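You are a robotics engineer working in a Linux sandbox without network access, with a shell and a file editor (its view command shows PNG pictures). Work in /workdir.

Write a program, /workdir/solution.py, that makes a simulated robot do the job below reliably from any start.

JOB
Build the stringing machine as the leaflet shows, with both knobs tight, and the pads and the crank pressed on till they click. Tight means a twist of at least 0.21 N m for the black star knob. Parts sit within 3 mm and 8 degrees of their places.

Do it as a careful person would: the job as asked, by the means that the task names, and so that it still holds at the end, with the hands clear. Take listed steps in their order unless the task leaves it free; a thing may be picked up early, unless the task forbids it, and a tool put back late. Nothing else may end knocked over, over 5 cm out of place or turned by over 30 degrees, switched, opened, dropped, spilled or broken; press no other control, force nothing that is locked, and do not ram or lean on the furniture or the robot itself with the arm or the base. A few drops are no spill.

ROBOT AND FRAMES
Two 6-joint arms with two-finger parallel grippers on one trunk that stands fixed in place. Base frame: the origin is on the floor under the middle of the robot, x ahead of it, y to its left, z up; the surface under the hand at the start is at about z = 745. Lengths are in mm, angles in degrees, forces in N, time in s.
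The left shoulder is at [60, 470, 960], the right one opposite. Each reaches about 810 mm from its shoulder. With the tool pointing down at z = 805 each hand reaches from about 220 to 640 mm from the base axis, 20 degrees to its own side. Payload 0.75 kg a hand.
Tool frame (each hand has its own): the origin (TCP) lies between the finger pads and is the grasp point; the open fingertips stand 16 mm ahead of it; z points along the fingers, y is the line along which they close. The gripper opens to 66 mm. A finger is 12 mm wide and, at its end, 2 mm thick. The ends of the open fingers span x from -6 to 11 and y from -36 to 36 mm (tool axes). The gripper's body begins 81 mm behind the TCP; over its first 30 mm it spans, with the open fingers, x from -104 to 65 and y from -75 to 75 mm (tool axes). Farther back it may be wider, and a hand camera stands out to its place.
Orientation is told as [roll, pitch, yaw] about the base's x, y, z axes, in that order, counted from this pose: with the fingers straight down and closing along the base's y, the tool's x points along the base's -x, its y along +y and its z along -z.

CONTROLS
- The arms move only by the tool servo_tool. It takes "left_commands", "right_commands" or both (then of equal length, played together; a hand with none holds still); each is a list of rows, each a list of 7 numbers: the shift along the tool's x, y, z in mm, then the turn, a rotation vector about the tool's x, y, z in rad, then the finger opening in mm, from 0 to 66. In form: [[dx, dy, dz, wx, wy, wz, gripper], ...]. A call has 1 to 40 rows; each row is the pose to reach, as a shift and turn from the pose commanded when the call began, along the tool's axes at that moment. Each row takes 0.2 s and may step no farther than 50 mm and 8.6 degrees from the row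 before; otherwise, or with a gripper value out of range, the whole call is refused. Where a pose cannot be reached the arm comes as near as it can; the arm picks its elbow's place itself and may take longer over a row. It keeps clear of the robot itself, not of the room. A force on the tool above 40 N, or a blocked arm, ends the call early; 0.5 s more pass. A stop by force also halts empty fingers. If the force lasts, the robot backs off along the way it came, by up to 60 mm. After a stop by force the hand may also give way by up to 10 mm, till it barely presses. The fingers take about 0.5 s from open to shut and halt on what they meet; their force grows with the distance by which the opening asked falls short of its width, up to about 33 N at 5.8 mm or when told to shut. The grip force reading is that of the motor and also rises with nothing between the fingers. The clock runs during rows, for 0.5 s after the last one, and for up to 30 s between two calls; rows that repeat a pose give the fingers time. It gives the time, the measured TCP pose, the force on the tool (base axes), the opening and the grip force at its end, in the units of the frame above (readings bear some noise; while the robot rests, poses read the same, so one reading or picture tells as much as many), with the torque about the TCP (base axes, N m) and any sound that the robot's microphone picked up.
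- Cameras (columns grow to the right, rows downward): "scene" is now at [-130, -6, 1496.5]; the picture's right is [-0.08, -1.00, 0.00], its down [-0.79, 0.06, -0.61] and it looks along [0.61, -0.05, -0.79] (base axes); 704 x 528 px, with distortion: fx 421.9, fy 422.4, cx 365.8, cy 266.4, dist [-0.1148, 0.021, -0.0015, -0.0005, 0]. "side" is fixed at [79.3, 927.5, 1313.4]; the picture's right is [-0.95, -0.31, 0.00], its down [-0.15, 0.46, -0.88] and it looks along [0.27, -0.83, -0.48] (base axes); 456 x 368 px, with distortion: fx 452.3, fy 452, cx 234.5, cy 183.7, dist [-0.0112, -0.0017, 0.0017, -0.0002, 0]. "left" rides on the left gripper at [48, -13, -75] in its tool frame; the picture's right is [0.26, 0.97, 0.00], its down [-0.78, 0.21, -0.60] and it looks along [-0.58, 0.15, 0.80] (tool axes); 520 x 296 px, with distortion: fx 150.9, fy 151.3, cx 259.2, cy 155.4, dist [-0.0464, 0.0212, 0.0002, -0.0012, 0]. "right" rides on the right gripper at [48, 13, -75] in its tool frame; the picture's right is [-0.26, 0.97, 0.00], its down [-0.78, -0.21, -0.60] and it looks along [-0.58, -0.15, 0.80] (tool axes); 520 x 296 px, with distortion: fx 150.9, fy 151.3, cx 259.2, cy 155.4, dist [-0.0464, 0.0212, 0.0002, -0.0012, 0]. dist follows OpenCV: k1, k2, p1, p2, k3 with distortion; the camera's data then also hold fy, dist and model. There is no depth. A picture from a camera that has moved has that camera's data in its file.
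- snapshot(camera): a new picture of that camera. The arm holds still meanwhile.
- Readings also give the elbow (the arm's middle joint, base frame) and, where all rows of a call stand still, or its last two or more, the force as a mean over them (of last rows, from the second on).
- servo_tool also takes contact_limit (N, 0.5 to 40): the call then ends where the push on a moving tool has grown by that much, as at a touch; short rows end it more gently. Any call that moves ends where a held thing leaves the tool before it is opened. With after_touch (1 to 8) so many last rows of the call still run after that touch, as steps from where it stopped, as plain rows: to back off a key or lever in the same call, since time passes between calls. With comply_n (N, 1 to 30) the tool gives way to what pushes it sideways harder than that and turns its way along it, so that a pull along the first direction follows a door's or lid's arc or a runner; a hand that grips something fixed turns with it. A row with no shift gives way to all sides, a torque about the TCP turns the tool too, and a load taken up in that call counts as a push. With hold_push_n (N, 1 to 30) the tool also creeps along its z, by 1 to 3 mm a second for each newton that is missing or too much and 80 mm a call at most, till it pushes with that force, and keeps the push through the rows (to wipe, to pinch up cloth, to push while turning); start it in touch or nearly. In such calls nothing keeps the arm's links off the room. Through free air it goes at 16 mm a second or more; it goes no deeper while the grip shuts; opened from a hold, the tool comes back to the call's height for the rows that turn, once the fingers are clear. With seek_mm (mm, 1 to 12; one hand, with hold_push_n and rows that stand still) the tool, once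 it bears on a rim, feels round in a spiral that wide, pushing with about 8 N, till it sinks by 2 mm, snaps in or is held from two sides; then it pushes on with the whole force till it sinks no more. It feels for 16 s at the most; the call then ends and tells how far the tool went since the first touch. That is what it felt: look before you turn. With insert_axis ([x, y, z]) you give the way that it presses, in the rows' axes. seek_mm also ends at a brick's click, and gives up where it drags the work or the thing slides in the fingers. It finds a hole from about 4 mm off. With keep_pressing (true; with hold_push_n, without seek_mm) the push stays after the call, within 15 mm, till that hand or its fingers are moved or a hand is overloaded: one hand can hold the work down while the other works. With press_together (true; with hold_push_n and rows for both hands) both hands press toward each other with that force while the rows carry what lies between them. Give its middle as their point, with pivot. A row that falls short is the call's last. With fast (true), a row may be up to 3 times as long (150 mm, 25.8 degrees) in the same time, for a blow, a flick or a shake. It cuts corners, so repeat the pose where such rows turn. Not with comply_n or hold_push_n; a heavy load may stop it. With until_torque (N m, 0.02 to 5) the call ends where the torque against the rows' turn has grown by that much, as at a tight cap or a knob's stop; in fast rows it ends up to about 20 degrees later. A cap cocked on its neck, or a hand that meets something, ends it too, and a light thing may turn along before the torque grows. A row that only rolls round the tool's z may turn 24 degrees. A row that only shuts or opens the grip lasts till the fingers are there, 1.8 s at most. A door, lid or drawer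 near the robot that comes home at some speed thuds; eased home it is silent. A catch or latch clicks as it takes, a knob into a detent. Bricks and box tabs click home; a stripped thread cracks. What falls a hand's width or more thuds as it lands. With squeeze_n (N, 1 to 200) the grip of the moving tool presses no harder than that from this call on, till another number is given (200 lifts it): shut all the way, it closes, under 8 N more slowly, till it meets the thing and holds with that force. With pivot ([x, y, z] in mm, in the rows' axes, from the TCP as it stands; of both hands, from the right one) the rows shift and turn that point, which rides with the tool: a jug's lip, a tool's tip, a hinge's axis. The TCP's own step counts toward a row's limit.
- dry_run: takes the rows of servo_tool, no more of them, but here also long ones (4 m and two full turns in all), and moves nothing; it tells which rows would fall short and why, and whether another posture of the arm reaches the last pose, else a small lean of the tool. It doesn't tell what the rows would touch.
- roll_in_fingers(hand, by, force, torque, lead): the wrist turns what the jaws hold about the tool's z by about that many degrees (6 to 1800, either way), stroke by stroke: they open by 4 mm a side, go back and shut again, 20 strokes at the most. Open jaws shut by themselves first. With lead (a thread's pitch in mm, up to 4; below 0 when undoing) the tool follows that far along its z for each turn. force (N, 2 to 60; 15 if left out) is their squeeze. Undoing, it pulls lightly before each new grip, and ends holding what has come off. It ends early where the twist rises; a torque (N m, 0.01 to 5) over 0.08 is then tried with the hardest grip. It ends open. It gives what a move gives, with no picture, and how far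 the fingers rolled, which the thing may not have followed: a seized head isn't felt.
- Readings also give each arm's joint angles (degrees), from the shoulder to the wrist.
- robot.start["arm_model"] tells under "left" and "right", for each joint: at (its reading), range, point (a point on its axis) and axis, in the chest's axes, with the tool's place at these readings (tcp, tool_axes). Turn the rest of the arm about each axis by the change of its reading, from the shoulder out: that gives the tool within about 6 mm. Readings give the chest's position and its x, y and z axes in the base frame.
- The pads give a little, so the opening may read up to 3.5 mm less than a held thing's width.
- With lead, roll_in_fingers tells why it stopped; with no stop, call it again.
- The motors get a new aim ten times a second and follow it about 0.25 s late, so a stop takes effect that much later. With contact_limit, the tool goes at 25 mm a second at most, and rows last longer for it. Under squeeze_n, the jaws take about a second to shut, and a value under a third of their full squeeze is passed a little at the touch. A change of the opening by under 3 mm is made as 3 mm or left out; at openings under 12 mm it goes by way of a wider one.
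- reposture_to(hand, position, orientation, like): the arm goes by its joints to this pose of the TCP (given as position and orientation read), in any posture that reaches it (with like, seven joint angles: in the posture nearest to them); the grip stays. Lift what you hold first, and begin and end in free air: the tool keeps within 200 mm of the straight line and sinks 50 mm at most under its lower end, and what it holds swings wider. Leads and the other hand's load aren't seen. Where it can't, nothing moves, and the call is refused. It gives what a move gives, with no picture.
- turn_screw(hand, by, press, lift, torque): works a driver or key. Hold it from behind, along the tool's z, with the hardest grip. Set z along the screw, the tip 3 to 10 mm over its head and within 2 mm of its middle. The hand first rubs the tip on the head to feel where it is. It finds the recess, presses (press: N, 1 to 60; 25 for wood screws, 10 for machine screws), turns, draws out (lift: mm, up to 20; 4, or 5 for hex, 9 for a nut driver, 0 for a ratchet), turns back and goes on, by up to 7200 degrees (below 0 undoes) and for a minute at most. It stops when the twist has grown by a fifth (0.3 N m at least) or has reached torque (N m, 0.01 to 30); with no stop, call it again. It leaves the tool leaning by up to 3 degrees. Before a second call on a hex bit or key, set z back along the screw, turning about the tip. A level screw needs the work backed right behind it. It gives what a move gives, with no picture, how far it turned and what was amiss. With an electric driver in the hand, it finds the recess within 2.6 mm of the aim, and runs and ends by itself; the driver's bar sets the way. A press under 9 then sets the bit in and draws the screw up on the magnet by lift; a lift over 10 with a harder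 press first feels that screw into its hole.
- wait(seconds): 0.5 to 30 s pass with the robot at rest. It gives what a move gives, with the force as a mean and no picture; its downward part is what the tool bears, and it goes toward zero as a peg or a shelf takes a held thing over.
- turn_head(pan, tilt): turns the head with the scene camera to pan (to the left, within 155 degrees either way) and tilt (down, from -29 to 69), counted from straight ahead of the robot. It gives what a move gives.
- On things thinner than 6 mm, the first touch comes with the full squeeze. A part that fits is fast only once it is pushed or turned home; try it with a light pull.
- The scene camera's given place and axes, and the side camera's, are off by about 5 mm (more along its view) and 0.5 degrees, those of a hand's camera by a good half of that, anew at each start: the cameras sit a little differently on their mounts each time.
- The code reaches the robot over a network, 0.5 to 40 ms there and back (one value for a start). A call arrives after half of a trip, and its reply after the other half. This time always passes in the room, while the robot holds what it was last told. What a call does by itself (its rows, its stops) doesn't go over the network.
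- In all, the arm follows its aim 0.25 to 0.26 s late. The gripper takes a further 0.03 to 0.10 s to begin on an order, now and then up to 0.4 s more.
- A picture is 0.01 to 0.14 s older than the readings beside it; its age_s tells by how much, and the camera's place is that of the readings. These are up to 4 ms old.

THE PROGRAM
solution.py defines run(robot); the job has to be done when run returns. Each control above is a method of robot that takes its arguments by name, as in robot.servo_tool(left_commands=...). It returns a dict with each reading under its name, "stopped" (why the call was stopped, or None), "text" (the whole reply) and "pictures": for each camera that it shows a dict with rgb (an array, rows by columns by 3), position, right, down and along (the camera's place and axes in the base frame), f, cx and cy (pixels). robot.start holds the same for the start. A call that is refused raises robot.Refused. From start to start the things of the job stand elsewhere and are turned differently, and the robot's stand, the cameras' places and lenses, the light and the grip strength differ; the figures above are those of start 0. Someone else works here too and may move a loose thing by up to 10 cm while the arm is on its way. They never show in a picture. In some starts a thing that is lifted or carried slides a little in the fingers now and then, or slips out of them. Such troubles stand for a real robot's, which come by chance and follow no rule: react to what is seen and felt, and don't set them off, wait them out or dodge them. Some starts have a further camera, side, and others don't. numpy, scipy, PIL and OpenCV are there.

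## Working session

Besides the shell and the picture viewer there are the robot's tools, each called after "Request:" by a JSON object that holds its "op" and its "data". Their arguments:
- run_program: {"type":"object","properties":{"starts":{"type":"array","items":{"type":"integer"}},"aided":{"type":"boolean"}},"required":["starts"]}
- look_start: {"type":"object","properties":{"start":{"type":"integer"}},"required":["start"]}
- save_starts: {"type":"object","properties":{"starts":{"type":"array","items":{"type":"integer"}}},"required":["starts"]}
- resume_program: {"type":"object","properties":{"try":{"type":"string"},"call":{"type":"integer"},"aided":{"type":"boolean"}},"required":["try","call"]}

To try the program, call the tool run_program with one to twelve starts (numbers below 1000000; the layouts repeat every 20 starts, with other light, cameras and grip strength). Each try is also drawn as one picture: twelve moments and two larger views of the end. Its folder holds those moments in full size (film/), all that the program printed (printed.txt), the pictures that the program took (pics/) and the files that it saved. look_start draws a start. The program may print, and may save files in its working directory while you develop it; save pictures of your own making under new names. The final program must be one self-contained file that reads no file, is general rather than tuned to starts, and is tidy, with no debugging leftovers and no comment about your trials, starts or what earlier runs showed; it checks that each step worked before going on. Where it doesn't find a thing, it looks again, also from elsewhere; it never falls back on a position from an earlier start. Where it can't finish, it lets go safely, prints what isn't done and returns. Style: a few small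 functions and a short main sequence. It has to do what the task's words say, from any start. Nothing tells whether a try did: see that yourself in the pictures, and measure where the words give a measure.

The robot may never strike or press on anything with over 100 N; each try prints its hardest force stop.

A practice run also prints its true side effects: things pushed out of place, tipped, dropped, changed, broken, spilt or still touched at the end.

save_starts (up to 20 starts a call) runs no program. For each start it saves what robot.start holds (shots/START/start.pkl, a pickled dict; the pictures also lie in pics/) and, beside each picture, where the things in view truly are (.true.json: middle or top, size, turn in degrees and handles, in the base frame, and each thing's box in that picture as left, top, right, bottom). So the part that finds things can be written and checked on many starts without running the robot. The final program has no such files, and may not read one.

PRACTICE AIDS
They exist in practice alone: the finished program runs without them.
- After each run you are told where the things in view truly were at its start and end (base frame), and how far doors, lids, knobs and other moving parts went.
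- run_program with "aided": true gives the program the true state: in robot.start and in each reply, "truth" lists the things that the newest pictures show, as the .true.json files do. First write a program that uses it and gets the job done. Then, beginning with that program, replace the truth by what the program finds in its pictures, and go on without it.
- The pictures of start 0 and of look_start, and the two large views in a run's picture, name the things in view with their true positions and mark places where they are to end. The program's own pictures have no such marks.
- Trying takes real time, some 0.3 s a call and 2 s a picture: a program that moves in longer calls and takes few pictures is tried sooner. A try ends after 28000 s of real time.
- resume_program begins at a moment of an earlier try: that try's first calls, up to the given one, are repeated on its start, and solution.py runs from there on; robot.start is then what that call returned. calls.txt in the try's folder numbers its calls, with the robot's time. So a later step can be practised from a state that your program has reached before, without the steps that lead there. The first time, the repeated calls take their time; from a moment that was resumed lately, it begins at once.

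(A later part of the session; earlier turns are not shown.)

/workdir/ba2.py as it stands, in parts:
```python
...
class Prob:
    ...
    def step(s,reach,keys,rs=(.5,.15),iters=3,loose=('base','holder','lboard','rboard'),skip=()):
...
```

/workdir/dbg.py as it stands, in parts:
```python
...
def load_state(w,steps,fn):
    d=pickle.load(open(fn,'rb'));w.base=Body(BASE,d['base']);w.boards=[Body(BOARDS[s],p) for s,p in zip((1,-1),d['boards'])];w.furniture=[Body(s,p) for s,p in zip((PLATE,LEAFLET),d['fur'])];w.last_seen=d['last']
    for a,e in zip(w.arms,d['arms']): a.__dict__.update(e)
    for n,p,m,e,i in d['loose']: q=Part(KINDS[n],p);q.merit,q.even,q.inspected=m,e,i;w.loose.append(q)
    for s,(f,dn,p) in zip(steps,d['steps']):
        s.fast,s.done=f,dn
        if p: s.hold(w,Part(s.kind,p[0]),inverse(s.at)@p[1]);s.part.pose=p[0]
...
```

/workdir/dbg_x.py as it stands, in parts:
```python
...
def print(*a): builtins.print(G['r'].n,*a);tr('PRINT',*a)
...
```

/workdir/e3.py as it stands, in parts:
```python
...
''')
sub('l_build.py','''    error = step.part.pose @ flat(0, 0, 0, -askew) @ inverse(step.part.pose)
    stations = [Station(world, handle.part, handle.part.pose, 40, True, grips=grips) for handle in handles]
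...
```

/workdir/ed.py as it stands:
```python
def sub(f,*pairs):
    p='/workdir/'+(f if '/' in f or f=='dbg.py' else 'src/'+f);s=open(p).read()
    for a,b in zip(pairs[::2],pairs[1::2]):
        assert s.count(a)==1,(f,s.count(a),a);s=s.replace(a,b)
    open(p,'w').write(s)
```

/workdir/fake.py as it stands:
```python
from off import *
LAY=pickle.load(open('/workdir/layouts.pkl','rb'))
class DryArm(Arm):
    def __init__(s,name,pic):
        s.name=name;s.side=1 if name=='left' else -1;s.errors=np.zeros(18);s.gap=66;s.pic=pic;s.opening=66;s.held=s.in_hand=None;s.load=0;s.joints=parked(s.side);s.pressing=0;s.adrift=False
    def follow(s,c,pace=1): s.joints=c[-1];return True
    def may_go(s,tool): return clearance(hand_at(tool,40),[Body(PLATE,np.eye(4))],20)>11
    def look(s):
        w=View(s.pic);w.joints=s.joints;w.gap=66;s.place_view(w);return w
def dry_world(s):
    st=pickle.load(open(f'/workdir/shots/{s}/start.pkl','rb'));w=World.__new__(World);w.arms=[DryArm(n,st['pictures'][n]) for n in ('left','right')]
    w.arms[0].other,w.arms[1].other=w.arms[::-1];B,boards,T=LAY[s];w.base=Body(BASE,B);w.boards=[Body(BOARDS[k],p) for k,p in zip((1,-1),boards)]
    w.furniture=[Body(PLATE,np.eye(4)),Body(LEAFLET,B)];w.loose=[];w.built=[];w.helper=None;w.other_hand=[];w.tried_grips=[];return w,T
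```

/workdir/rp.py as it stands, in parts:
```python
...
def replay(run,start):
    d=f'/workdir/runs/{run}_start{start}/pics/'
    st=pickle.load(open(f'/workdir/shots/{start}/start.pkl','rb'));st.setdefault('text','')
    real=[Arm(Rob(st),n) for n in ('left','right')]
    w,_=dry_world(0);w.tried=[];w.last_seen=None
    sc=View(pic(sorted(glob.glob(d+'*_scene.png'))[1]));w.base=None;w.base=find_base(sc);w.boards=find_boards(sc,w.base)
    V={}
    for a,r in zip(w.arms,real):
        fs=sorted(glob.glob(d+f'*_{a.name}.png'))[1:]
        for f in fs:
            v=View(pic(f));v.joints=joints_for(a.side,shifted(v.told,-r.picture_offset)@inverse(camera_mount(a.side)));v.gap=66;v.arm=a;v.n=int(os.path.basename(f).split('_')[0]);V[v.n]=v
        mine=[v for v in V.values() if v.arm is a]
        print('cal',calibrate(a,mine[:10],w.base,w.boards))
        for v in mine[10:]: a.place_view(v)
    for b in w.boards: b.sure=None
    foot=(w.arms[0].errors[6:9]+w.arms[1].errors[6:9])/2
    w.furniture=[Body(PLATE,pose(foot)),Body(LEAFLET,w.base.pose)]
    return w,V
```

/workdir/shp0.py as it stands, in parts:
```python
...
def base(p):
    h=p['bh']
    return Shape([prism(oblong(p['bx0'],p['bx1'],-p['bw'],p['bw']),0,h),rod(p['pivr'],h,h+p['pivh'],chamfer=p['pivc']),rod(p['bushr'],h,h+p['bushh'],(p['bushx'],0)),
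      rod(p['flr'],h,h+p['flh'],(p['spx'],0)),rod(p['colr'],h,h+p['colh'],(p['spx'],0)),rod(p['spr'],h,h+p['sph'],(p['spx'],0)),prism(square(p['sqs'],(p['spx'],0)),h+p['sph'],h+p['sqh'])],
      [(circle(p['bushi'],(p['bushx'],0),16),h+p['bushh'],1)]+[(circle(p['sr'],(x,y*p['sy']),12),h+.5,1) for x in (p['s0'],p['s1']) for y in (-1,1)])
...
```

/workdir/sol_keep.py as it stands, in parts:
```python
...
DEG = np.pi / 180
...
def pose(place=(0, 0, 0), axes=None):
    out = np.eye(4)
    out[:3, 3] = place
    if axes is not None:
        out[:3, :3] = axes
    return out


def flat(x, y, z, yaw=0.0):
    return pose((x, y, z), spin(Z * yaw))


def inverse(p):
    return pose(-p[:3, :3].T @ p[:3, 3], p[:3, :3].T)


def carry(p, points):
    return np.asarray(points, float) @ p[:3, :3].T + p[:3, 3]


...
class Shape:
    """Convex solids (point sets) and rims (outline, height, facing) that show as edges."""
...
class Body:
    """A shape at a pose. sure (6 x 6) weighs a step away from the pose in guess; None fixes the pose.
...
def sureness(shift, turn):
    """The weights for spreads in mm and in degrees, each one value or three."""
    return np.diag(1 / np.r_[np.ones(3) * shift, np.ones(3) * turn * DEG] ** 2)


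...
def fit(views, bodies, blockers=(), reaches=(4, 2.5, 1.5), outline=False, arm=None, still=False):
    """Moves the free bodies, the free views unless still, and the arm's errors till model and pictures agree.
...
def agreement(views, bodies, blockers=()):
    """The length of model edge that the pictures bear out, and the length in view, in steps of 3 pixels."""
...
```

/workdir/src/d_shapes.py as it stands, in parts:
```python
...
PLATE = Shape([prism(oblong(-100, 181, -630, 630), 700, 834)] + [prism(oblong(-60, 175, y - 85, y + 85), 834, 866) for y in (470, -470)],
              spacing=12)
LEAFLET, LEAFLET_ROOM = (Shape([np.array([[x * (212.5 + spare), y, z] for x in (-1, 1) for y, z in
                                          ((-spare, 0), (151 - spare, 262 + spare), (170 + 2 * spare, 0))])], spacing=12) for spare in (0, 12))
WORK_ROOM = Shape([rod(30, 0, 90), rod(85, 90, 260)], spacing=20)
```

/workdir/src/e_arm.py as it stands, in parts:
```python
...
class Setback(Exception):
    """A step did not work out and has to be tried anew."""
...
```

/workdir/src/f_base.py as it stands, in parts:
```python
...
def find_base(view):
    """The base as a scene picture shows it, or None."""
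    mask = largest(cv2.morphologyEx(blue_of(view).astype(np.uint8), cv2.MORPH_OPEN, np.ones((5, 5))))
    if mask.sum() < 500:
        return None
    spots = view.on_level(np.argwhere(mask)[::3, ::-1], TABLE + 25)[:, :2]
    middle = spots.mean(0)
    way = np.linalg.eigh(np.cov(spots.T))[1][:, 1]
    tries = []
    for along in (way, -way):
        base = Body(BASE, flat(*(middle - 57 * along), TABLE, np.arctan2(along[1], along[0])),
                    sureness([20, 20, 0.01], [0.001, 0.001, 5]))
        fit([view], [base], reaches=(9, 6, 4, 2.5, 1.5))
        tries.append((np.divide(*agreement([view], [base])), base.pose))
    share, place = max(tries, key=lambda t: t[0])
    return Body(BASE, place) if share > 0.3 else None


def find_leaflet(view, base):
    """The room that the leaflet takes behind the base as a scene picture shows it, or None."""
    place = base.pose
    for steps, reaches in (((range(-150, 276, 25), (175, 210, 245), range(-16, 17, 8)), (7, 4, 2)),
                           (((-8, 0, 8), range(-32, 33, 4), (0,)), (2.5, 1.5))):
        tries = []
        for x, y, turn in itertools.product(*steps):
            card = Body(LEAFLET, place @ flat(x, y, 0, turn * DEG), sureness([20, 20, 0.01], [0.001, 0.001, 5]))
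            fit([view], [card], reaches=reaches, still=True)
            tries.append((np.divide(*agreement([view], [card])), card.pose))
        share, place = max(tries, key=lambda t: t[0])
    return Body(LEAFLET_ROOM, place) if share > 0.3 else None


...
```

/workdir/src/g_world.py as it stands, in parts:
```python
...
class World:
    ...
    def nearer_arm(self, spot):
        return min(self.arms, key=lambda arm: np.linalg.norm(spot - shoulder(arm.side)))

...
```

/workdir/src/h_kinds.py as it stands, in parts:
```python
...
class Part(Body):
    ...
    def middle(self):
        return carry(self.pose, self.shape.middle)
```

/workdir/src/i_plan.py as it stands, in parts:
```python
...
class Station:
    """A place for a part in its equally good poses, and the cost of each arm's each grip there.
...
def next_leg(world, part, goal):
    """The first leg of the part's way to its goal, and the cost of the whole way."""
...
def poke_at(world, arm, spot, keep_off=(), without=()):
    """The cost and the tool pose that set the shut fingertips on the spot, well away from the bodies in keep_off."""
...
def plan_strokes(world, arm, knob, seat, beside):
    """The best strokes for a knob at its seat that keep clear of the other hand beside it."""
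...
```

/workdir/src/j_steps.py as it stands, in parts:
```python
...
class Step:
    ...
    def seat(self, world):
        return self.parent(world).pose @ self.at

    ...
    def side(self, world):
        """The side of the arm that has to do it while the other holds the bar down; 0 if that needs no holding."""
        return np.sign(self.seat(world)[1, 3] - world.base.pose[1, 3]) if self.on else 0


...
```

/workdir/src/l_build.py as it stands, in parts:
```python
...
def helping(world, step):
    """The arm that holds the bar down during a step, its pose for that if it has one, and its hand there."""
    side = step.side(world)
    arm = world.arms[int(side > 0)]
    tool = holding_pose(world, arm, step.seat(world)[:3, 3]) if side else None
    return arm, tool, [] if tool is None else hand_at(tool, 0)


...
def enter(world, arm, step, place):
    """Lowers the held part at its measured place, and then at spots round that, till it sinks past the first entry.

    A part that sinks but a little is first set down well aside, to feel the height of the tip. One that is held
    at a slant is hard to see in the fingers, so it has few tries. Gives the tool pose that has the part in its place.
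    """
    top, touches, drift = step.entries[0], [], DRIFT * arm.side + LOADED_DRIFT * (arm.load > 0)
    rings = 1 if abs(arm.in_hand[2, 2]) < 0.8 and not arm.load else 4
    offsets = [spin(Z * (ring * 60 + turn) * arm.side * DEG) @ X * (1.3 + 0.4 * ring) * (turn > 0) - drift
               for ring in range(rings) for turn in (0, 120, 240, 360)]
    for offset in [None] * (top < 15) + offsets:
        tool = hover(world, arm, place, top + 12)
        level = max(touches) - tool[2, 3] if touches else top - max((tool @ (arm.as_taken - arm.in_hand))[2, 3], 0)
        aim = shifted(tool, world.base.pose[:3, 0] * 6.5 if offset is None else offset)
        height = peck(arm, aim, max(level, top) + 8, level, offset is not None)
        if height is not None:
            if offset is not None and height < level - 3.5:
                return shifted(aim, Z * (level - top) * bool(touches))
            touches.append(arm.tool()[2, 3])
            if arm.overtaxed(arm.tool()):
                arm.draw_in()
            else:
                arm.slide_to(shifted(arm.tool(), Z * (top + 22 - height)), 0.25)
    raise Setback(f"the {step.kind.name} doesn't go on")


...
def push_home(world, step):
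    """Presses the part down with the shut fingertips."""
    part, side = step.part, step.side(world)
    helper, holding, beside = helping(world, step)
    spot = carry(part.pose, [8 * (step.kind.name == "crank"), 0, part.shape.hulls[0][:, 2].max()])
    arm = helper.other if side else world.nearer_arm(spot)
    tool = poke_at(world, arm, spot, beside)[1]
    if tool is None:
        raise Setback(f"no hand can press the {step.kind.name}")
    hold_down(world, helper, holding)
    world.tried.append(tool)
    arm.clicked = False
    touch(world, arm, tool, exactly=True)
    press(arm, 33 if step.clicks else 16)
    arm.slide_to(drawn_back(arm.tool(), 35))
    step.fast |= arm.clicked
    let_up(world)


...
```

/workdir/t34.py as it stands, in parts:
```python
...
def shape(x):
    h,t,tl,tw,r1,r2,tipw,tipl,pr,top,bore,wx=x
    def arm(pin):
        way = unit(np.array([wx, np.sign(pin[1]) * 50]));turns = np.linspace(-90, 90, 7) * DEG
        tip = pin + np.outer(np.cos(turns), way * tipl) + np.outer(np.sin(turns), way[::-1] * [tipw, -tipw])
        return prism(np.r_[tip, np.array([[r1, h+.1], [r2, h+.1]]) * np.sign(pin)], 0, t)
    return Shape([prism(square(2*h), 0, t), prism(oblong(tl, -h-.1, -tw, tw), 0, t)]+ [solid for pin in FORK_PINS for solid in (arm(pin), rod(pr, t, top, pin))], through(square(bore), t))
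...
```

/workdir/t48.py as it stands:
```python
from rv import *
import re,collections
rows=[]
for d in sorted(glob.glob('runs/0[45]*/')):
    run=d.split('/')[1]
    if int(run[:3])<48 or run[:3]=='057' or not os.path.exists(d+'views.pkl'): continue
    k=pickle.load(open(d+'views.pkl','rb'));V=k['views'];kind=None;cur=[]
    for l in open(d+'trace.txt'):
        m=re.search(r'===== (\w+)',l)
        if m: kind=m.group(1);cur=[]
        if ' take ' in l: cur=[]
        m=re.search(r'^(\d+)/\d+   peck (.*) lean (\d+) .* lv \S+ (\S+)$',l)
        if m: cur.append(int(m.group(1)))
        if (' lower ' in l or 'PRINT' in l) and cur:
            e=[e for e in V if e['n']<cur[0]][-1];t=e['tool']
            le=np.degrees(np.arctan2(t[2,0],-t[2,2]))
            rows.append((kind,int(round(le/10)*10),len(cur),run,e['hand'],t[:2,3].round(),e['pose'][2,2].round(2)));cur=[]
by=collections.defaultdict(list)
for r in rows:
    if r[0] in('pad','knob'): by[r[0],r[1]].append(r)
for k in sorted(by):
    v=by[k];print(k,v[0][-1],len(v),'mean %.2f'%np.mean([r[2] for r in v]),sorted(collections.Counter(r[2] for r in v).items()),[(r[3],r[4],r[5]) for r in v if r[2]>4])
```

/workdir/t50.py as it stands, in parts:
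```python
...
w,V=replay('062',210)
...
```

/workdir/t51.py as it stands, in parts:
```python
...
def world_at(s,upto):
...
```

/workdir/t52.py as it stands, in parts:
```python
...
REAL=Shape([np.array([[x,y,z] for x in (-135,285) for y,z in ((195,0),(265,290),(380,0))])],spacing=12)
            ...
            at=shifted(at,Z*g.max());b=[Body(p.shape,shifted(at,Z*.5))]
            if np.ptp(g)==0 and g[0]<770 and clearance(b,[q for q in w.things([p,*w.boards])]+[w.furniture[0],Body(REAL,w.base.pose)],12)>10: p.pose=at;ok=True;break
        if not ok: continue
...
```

```bash
cd /workdir && export OMP_NUM_THREADS=1 OPENBLAS_NUM_THREADS=1; python - <<'EOF'
from ed import sub
sub('f_base.py','''    place = base.pose
    for steps, reaches in (((range(-150, 276, 25), (175, 210, 245), range(-16, 17, 8)), (7, 4, 2)),
                           (((-8, 0, 8), range(-32, 33, 4), (0,)), (2.5, 1.5))):
        tries = []
        for x, y, turn in itertools.product(*steps):
            card = Body(LEAFLET, place @ flat(x, y, 0, turn * DEG), sureness([20, 20, 0.01], [0.001, 0.001, 5]))
            fit([view], [card], reaches=reaches, still=True)
            tries.append((np.divide(*agreement([view], [card])), card.pose))
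        share, place = max(tries, key=lambda t: t[0])
''','''    tries = []
    for x, y, turn in itertools.product(range(-200, 326, 25), (140, 175, 210, 245, 280), range(-24, 25, 8)):
        card = Body(LEAFLET, base.pose @ flat(x, y, 0, turn * DEG), sureness([20, 20, 0.01], [0.001, 0.001, 5]))
        fit([view], [card], reaches=(7, 4, 2), still=True)
        tries.append((np.divide(*agreement([view], [card])), card.pose))
    share, place = max(tries, key=lambda t: t[0])
''')
sub('d_shapes.py','''LEAFLET, LEAFLET_ROOM = (Shape([np.array([[x * (212.5 + spare), y, z] for x in (-1, 1) for y, z in
                                          ((-spare, 0), (151 - spare, 262 + spare), (170 + 2 * spare, 0))])], spacing=12) for spare in (0, 12))
''','''LEAFLET = Shape([np.array([[x, y, z] for x in (-212.5, 212.5) for y, z in ((0, 0), (151, 262), (170, 0))])], spacing=12)
LEAFLET_ROOM = Shape([np.array([[x, y, z] for x in (-223, 223) for y, z in ((-20, 0), (140, 278), (200, 0))])], spacing=12)
''')
EOF
cat > leafs.py <<'EOF'
LEAF={0:(66,206,-9),2:(96,233,10),4:(-25,220,-12),6:(128,220,10),8:(46,227,-15),10:(80,195,-7),12:(171,212,3),14:(82,190,5),16:(60,212,11),18:(145,217,2),1:(57,219,3),3:(-67,182,1),5:(51,219,8),7:(82,222,-5),9:(125,194,-10),11:(118,219,10),13:(75,208,4),15:(49,223,9),17:(37,219,16),19:(-13,201,-8)}
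EOF
python - <<'EOF'
s=open('/workdir/fake.py').read()
s=s.replace("Body(LEAFLET,B)]","Body(LEAFLET_ROOM,B@flat(*LEAF[s%20][:2],0,LEAF[s%20][2]*DEG)) if not OLD else Body(OLDLEAF,B)]").replace("class DryArm","from leafs import LEAF\nOLD=bool(os.environ.get('OLD'));OLDLEAF=Shape([np.array([[x, y, z] for x in (-170, 320) for y, z in ((165, 0), (265, 290), (400, 0))])], spacing=12)\nclass DryArm")
open('/workdir/fake.py','w').write(s)
s=open('/workdir/rp.py').read()
s=s.replace("Body(LEAFLET,w.base.pose)]","find_leaflet(sc,w.base)]");open('/workdir/rp.py','w').write(s)
s=open('/workdir/t52.py').read()
s=s.replace("Body(REAL,w.base.pose)","Body(LEAFLET,w.base.pose@flat(*LEAF[s][:2],0,LEAF[s][2]*DEG))");open('/workdir/t52.py','w').write(s)
s=open('/workdir/dbg.py').read()
s=s.replace("(PLATE,LEAFLET)","(PLATE,LEAFLET_ROOM)");open('/workdir/dbg.py','w').write(s)
EOF
(python t50.py | tail -12 > a.txt & python t52.py 5,6 4 0 > o1.txt; wait; python t52.py 5,6 4 1 > o2.txt); cat a.txt;  grep -h "inf\|fail" o1.txt o2.txt
```

```text
9.159471791401606 [(1, np.float64(56.0), np.float64(0.0), array([287., -11., 745.])), (0, np.float64(56.0), np.float64(0.0), array([439., 120., 850.]))]
[662.43 181.23 756.  ] reachable grips [7 0] goal [158   0]
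 with room [5 0] [2.59  inf]
 spots [[493.0, 261.0, 754.0], [393.0, 260.0, 754.0], [294.0, 34.0, 745.0], [295.0, -91.0, 745.0], [296.0, -241.0, 745.0], [497.0, -414.0, 754.0]]
29.063146244502718 [(0, np.float64(21.5), np.float64(65.0), array([400., 256., 754.])), (0, np.float64(56.0), np.float64(0.0), array([439., 120., 850.]))]
[ 0  0 72] 56.0 0.0 10.2 wide -1.2 flank 3.8 fing 1 own 2
[ 0  0 73] 56.0 0.7 9.9 wide -2.1 flank 3.8 fing 1 own 2
[  0   0 216] 21.5 55.0 9.2 wide 16 flank 3.8 fing 1 own 2
[  0   0 265] 21.5 65.0 2.7 wide 16 flank 3.8 fing 1 own 2
[  0   0 266] 21.5 65.0 9.0 wide 16 flank 3.8 fing 1 own 2
[  0   0 315] 21.5 75.0 2.6 wide 16 flank 3.8 fing 1 own 2
[  0   0 316] 21.5 75.0 8.9 wide 16 flank 3.8 fing 1 own 2
fail 0 of 75
15 6 1 [ 695. -203.  756.] 68 reach 689 cost inf [] 0.8
fail 1 of 79
```

View /workdir/v/a.png

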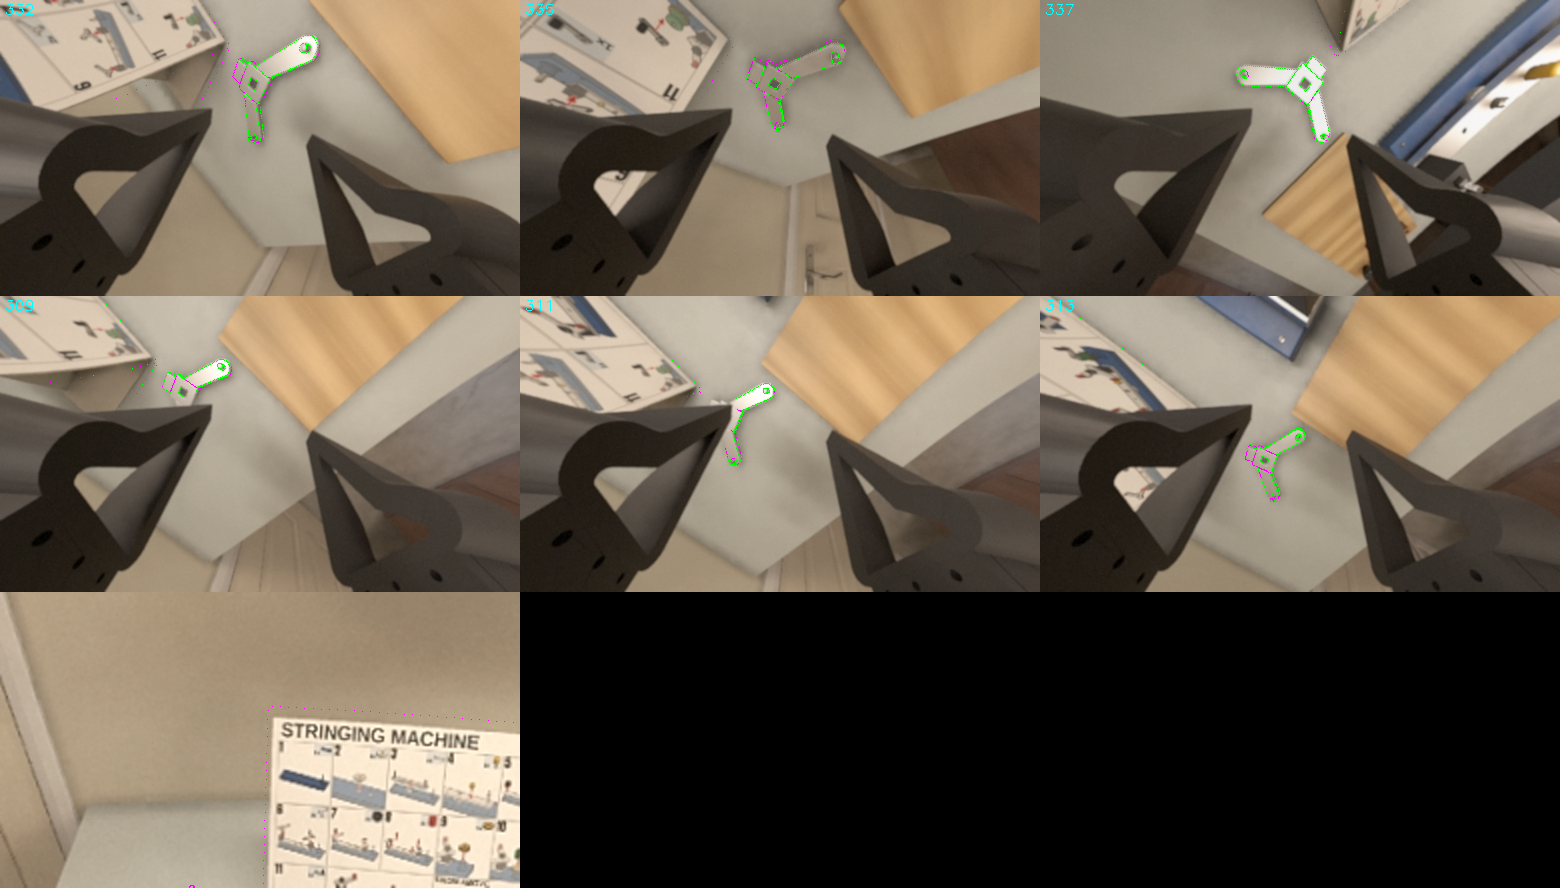

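```bash
cd /workdir && python t48.py | cut -c1-420
```

```text
('knob', -50) -0.07 3 mean 6.33 [(1, 1), (6, 1), (12, 1)] [('049_start80', 'left', array([432., 231.])), ('055_start120', 'left', array([432., 211.]))]
('knob', -30) -0.4 6 mean 9.00 [(2, 1), (6, 2), (12, 2), (16, 1)] [('048_start64', 'left', array([592.,  68.])), ('051_start84', 'left', array([594.,  75.])), ('053_start104', 'left', array([590.,  70.])), ('055_start124', 'left', array([584.,  86.])), ('056_start144', 'left', array([602.,  70.]))]
('knob', -20) -0.55 11 mean 1.91 [(1, 4), (2, 4), (3, 3)] []
('knob', -10) -0.68 32 mean 1.91 [(1, 22), (2, 5), (3, 2), (5, 1), (6, 1), (12, 1)] [('051_start85', 'left', array([442.,  72.])), ('052_start93', 'left', array([432., 122.])), ('055_start120', 'right', array([435., -91.]))]
('knob', 0) -0.81 55 mean 1.24 [(1, 47), (2, 5), (3, 2), (5, 1)] [('052_start91', 'left', array([533., 232.]))]
('knob', 10) -0.89 19 mean 1.00 [(1, 19)] []
('knob', 20) -0.95 3 mean 1.00 [(1, 3)] []
('pad', -60) 0.04 6 mean 6.67 [(1, 2), (3, 2), (16, 2)] [('051_start77', 'right', array([556., -96.])), ('052_start101', 'right', array([412., -83.]))]
('pad', -50) -0.07 55 mean 2.93 [(1, 26), (2, 12), (3, 10), (4, 1), (6, 1), (7, 1), (16, 4)] [('048_start67', 'right', array([409., -38.])), ('051_start87', 'right', array([552., -48.])), ('051_start87', 'right', array([557., -44.])), ('051_start88', 'right', array([361., -37.])), ('052_start95', 'right', array([421.,   5.])), ('052_start96', 'right', array([ 505., -152.]))]
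('pad', -40) -0.23 4 mean 2.75 [(1, 1), (2, 2), (6, 1)] [('048_start63', 'right', array([538.,  12.]))]
('pad', -30) -0.41 3 mean 1.33 [(1, 2), (2, 1)] []
('pad', -20) -0.55 45 mean 1.33 [(1, 32), (2, 11), (3, 2)] []
('pad', -10) -0.69 31 mean 1.26 [(1, 24), (2, 6), (3, 1)] []
('pad', 0) -0.8 22 mean 1.27 [(1, 17), (2, 4), (3, 1)] []
('pad', 10) -0.89 38 mean 1.71 [(1, 24), (2, 10), (3, 1), (4, 2), (10, 1)] [('049_start78', 'right', array([414., -95.]))]
('pad', 20) -0.95 34 mean 1.47 [(1, 23), (2, 7), (3, 3), (4, 1)] []
('pad', 30) -0.98 14 mean 1.21 [(1, 12), (2, 1), (3, 1)] []
('pad', 40) -0.99 3 mean 1.33 [(1, 2), (2, 1)] []
('pad', 50) -0.96 5 mean 1.20 [(1, 4), (2, 1)] []
('pad', 60) -0.9 1 mean 1.00 [(1, 1)] []
('pad', 70) -0.84 1 mean 3.00 [(3, 1)] []
```

```bash
cd /workdir && export OMP_NUM_THREADS=1 OPENBLAS_NUM_THREADS=1; python - <<'EOF'
from ed import sub
sub('l_build.py','''    A part that sinks but a little is first set down well aside, to feel the height of the tip. One that is held
    at a slant is hard to see in the fingers, so it has few tries. Gives the tool pose that has the part in its place.
''','''    A part that sinks but a little is first set down well aside, to feel the height of the tip. One that the camera
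    sees from the side is hard to aim, so it has few tries. Gives the tool pose that has the part in its place.
''','''    rings = 1 if abs(arm.in_hand[2, 2]) < 0.8 and not arm.load else 4
''','''    rings = 1 if (place() @ inverse(arm.in_hand))[2, 0] < -0.6 and not arm.load else 4
''','''    raise Setback(f"the {step.kind.name} doesn't go on")''','''    world.tried.append(tool)
    raise Setback(f"the {step.kind.name} doesn't go on")''')
EOF
cat > t56.py <<'EOF'
from t51 import *
for s in range(int(sys.argv[1]),20,2):
    out=[]
    for n in range(16):
        w,steps=world_at(s,n);step=steps[n];side=step.side(w)
        c=sorted((p for p in w.loose if p.kind is step.kind),key=lambda p:-side*p.middle()[1])
        if not c: out.append('-');continue
        helper,holding,beside=helping(w,step)
        p=c[0];goal=Station(w,p,step.seat(w),step.entries[0]+22,False,side,beside,swings=range(-30,31,10) if step.kind.name=='bar' else (0,))
        cost,legs=next_leg(w,p,goal);o='%s%.0f/%d'%(step.kind.name[0],cost,len(legs))+('!' if side and holding is None else '')
        if step.screws:
            k=Part(step.kind,step.seat(w));w.built.append(k);o+='s%d'%plan_strokes(w,helper.other,k,step.seat(w),beside).span
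        if step.clicks:
            k=Part(step.kind,step.seat(w));w.built.append(k);spot=carry(k.pose,[8*(step.kind.name=='crank'),0,k.shape.hulls[0][:,2].max()]);o+='p%.0f'%poke_at(w,helper.other if side else w.nearer_arm(spot),spot,beside)[0]
        out.append(o)
    print(s,*out,flush=True)
EOF
time (python t56.py 0 > o1.txt & python t56.py 1 > o2.txt; wait);  (OLD=1 python t56.py 0 > a.txt & OLD=1 python t56.py 1 > b.txt; wait); diff <(cat a.txt b.txt) <(cat o1.txt o2.txt)
```

```text
real	2m40.432s
user	5m8.353s
sys	0m0.543s
```

```bash
cd /workdir && cat o1.txt o2.txt; wc a.txt b.txt; grep -n "OLD" fake.py | cut -c1-150; ./mk.sh; cat mk.sh; python -m pyflakes solution.py 2>/dev/null; awk 'length>150' solution.py | wc -l; diff sol_062.py solution.py
```

```text
0 r1/1 b15/1 p2/1 t2/1 t1/1 f1/1 f1/1 kinf/0s180 k1/1s180 p2/1p0 p4/1p1 p1/1p0 p2/1p0 w0/1 d0/1 c1/1p0
2 r3/1 b36/1 p6/1 t1/1 t1/1 f2/1 f2/1 k0/1s180 k1/1s120 p11/1p0 p4/1p1 p2/1p1 p1/1p0 w0/1 d0/1 c25/2p0
4 r12/1 b42/1 p31/2 t9/1 t1/1 f33/2 f16/2! k5/1s60 k1/1!s120 p0/1!p0 p6/1!p2 p20/1p7 p5/1p1 w1/1 d1/1 c27/2p0
6 r3/1 b21/1 p7/1 t1/1 t1/1 f1/1 f1/1 k0/1s180 k1/1s120 pinf/0p0 p5/1p1 p21/2p1 p2/1p0 w0/1 d0/1 c42/3p0
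8 r2/1 b6/1 p2/1 t1/1 t1/1 f6/1 f1/1 k4/1s180 k2/1s180 p89/2p0 p4/1p1 p1/1p0 p2/1p0 w0/1 d0/1 c25/2p0
10 r4/1 b20/1 p8/1 t1/1 t1/1 f2/1 f1/1 k1/1s180 k1/1s180 p3/1p0 p2/1p0 p2/1p1 p21/2p0 w0/1 d0/1 c25/2p0
12 r6/1 b18/1 p10/1 t1/1 t1/1 f9/1 f1/1 k1/1s180 k0/1s180 p2/1p0 p3/1p1 p4/1p1 p2/1p0 w0/1 d0/1 c25/2p0
14 r12/1 b9/1 p21/1 t3/1 t1/1 f3/1 f2/1 k1/1s120 k0/1s180 p2/1p0 p1/1p0 p7/1p2 p2/1p0 w0/1 d0/1 c42/3p0
16 r3/1 b24/1 p8/1 t1/1 t1/1 f1/1 f1/1 k1/1s180 k1/1s180 p10/1p0 p26/2p0 p2/1p1 p1/1p0 w0/1 d0/1 c25/2p0
18 r3/1 b17/1 p6/1 t0/1 t1/1 f8/1 f2/1 k0/1s180 k1/1s120 p3/1p0 p5/1p2 p2/1p1 p2/1p0 w0/1 d0/1 c1/1p0
1 r3/1 b18/1 p6/1 t2/1 t1/1 f2/1 f3/1 k0/1s180 k1/1s120 p11/1p0 p4/1p1 p2/1p1 p2/1p0 w0/1 d0/1 c1/1p0
3 r1/1 b5/1 p2/1 t0/1 t5/1 f1/1 f15/2 k0/1s180 k3/1s60 p3/1p1 p11/1p3 p1/1p0 p1/1p0 w1/1 d1/1 c31/2p0
5 r7/1 b5/1 p14/1 t2/1 t1/1 f1/1 f0/1 k1/1s180 k1/1s180 p2/1p0 p1/1p0 p4/1p1 p2/1p0 w0/1 d0/1 c25/2p0
7 r2/1 b8/1 p3/1 t0/1 t2/1 f1/1 f2/1 k1/1s180 k1/1s120 p21/2p0 p21/2p2 p1/1p0 p1/1p0 w0/1 d0/1 c25/2p0
9 r2/1 b9/1 p24/2 t1/1 t2/1 f1/1 f3/1 k0/1s180 k1/1s120 p2/1p0 p6/1p2 p1/1p1 p2/1p0 w0/1 d0/1 c1/1p0
11 r3/1 b17/1 p5/1 t0/1 t6/1 f14/2 f5/1 k0/1s180 k3/1s60 p2/1p1 p15/1p5 p2/1p1 p0/1p0 w2/1 d1/1 c3/1p0
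13 r3/1 b82/1 p8/1 t3/1 t1/1 f1/1 f1/1 k1/1s180 k0/1s180 p3/1p0 p13/1p0 p2/1p1 p2/1p0 w0/1 d0/1 c1/1p0
15 r0/1 b4/1 p2/1 t0/1 t4/1 f6/1 f4/1 k0/1s180 k2/1s60 p26/2p1 p32/2p3 p15/1p0 p0/1p0 w1/1 d1/1 c26/2p0
17 r4/1 b40/1 p7/1 t0/1 t1/1 f4/1 f2/1 k0/1s180 k1/1s120 p20/2p0 p21/2p2 p3/1p1 p25/2p0 w0/1 d0/1 c1/1p0
19 r3/1 b19/1 p8/1 t1/1 t1/1 f1/1 f0/1 k1/1s180 k1/1s180 p3/1p0 p1/1p0 p27/2p1 p2/1p0 w0/1 d0/1 c29/2p0
  10  170 1042 a.txt
  10  170 1029 b.txt
  20  340 2071 total
4:OLD=bool(os.environ.get('OLD'));OLDLEAF=Shape([np.array([[x, y, z] for x in (-170, 320) for y, z in ((165, 0), (265, 290), (400, 0))])], spacing=12)
15:    w.furniture=[Body(PLATE,np.eye(4)),Body(LEAFLET_ROOM,B@flat(*LEAF[s%20][:2],0,LEAF[s%20][2]*DEG)) if not OLD else Body(OLDLEAF,B)];w.loose=[];w
#!/bin/bash
# mk.sh extra.py : solution.py = src/*.py + extra
cat src/*.py > solution.py; [ -n "$1" ] && cat "$1" >> solution.py; python3 -c "import ast;ast.parse(open('solution.py').read())"
0
508c508,509
< LEAFLET = Shape([np.array([[x, y, z] for x in (-170, 320) for y, z in ((165, 0), (265, 290), (400, 0))])], spacing=12)
---
> LEAFLET = Shape([np.array([[x, y, z] for x in (-212.5, 212.5) for y, z in ((0, 0), (151, 262), (170, 0))])], spacing=12)
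> LEAFLET_ROOM = Shape([np.array([[x, y, z] for x in (-223, 223) for y, z in ((-20, 0), (140, 278), (200, 0))])], spacing=12)
780a782,792
> def find_leaflet(view, base):
>     """The room that the leaflet takes behind the base as a scene picture shows it, or None."""
>     tries = []
>     for x, y, turn in itertools.product(range(-200, 326, 25), (140, 175, 210, 245, 280), range(-24, 25, 8)):
>         card = Body(LEAFLET, base.pose @ flat(x, y, 0, turn * DEG), sureness([20, 20, 0.01], [0.001, 0.001, 5]))
>         fit([view], [card], reaches=(7, 4, 2), still=True)
>         tries.append((np.divide(*agreement([view], [card])), card.pose))
>     share, place = max(tries, key=lambda t: t[0])
>     return Body(LEAFLET_ROOM, place) if share > 0.3 else None
> 
> 
1061c1073
<         """Finds the base and the boards and calibrates both arms. Gives the pictures taken."""
---
>         """Finds the base, the leaflet and the boards and calibrates both arms. Gives the pictures taken."""
1067c1079,1080
<             if self.base:
---
>             card = self.base and find_leaflet(view, self.base)
>             if card:
1070c1083
<             raise Setback("the machine's base is not to be seen")
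---
>             raise Setback("the machine's base or its leaflet is not to be seen")
1086c1099
<         self.furniture = [Body(PLATE, pose(foot)), Body(LEAFLET, self.base.pose)]
---
>         self.furniture = [Body(PLATE, pose(foot)), card]
1137a1151,1155
>     def attitudes(self, rests, step=30):
>         """The axes that it can have when it lies in one of the given ways, with headings so many degrees apart."""
>         return [spin(Z * yaw * DEG) @ rest for rest in rests
>                 for yaw in np.arange(0, 360 / self.turns if abs(rest[2, 2]) > 0.9 else 360, step)]
> 
1146c1164,1165
<                                          *(grip_at((18, 38 * k, 4.6), (0.8, -0.6 * k, 0), 21.5, (3,), 40, BOTH) for k in BOTH)]),
---
>                                          *(grip_at((18, 38 * k, 4.6), (0.8, -0.6 * k, 0), 21.5, (depth,), 70 - 10 * depth, BOTH)
>                                            for k in BOTH for depth in (3, 1.5, 0.5, -0.5))]),
1256,1258c1275,1276
<             period = 360 / kind.turns if abs(rest[2, 2]) > 0.9 else 360
<             yaws = np.arange(0, period, min(20, 330 / kind.shape.radius) if period > 15 else period)
<             poses = [laid(kind.shape, spin(Z * yaw * DEG) @ rest, floor - TABLE) for yaw in yaws for floor in floors]
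---
>             attitudes = kind.attitudes([rest], min(20, 330 / kind.shape.radius))
>             poses = [laid(kind.shape, axes, floor - TABLE) for axes in attitudes for floor in floors]
1340,1343c1358,1361
<     """The part refitted, also turned by quarters about its thickest piece or slid along its length if that fits better."""
<     best, centre = refit(world, Part(part.kind, part.pose), views), pose(part.kind.core.mean(0))
<     changes = [centre @ pose(axes=spin(turn * 90 * DEG)) @ inverse(centre) for turn in (X, -X, Y, -Y, 2 * X, 2 * Y, Z / 3)
<                if len(part.kind.rests) > 1] + [pose(X * by) for by in (-30, -20, -10, 10, 20, 30) if part.shape is BAR]
---
>     """The part refitted, also turned about its thickest piece or slid along its length if that fits better."""
>     kind, centre = part.kind, part.kind.core.mean(0)
>     best, rolls = refit(world, Part(kind, part.pose), views), len(kind.rests) > 1
>     quarters = [spin(turn * 90 * DEG) for turn in (X, -X, Y, -Y, 2 * X, 2 * Y, Z / 3)]
1346,1347c1364,1367
<         for change in changes:
<             best = max(best, refit(world, Part(part.kind, start.pose @ change), views), key=lambda p: p.merit)
---
>         turned = [start.pose[:3, :3] @ quarter for quarter in quarters] + kind.attitudes(kind.rests)
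>         poses = [pose(carry(start.pose, centre), axes) @ pose(-centre) for axes in turned if rolls]
>         poses += [start.pose @ pose(X * by) for by in (-30, -20, -10, 10, 20, 30) if part.shape is BAR]
>         best = max([start] + [refit(world, Part(kind, at), views) for at in poses], key=lambda p: p.merit)
1477c1497
<     spots = table_spots(world, spacing=25)
---
>     spots, radius = table_spots(world, spacing=25), min(part.shape.radius, 55)
1480c1500
<     rim = level(circle(min(part.shape.radius, 90) + 12, sides=12), 0)
---
>     rim = level(circle(radius + 12, sides=12), 0)
1483c1503
<     gaps = cKDTree(things[:, :2]).query(spots[:, :2])[0] - part.shape.radius
---
>     gaps = cKDTree(things[:, :2]).query(spots[:, :2])[0] - radius
1492c1512
<     """Stations where the part can be set down and taken anew."""
---
>     """Stations where the part can be set down and taken anew; a heavy one has none."""
1494,1499c1514,1518
<     for spot, rest in itertools.product(free_spots(world, part, near), kind.steady_rests):
<         period = 360 // kind.turns if abs(rest[2, 2]) > 0.9 else 360
<         for yaw in range(0, period, 30):
<             at = shifted(laid(kind.shape, spin(Z * yaw * DEG) @ rest, 0), spot)
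<             if kind.shape.radius < 90 or world.room([Body(kind.shape, shifted(at, Z * 12))], [part], 10) > 9:
<                 stops.append(Station(world, part, at, 55, True, **options))
---
>     for spot, axes in itertools.product(free_spots(world, part, near), kind.attitudes(kind.steady_rests)):
>         at = shifted(laid(kind.shape, axes, 0), spot)
>         even = not np.ptp(world.ground(carry(at, kind.shape.points)))
>         if even and not kind.grips.load and world.room([Body(kind.shape, shifted(at, Z * 12))], [part], 10) > 9:
>             stops.append(Station(world, part, at, 55, True, **options))
1934,1935c1953,1954
<     A part that sinks but a little is first set down well aside, to feel the height of the tip. One that is held
<     at a slant is hard to see in the fingers, so it has few tries. Gives the tool pose that has the part in its place.
---
>     A part that sinks but a little is first set down well aside, to feel the height of the tip. One that the camera
>     sees from the side is hard to aim, so it has few tries. Gives the tool pose that has the part in its place.
1938c1957
<     rings = 1 if abs(arm.in_hand[2, 2]) < 0.8 and not arm.load else 4
---
>     rings = 1 if (place() @ inverse(arm.in_hand))[2, 0] < -0.6 and not arm.load else 4
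1953a1973
>     world.tried.append(tool)
```

```bash
cd /workdir && cp solution.py sol_063.py && ./mk.sh dbg.py
```

```text
(no output)
```

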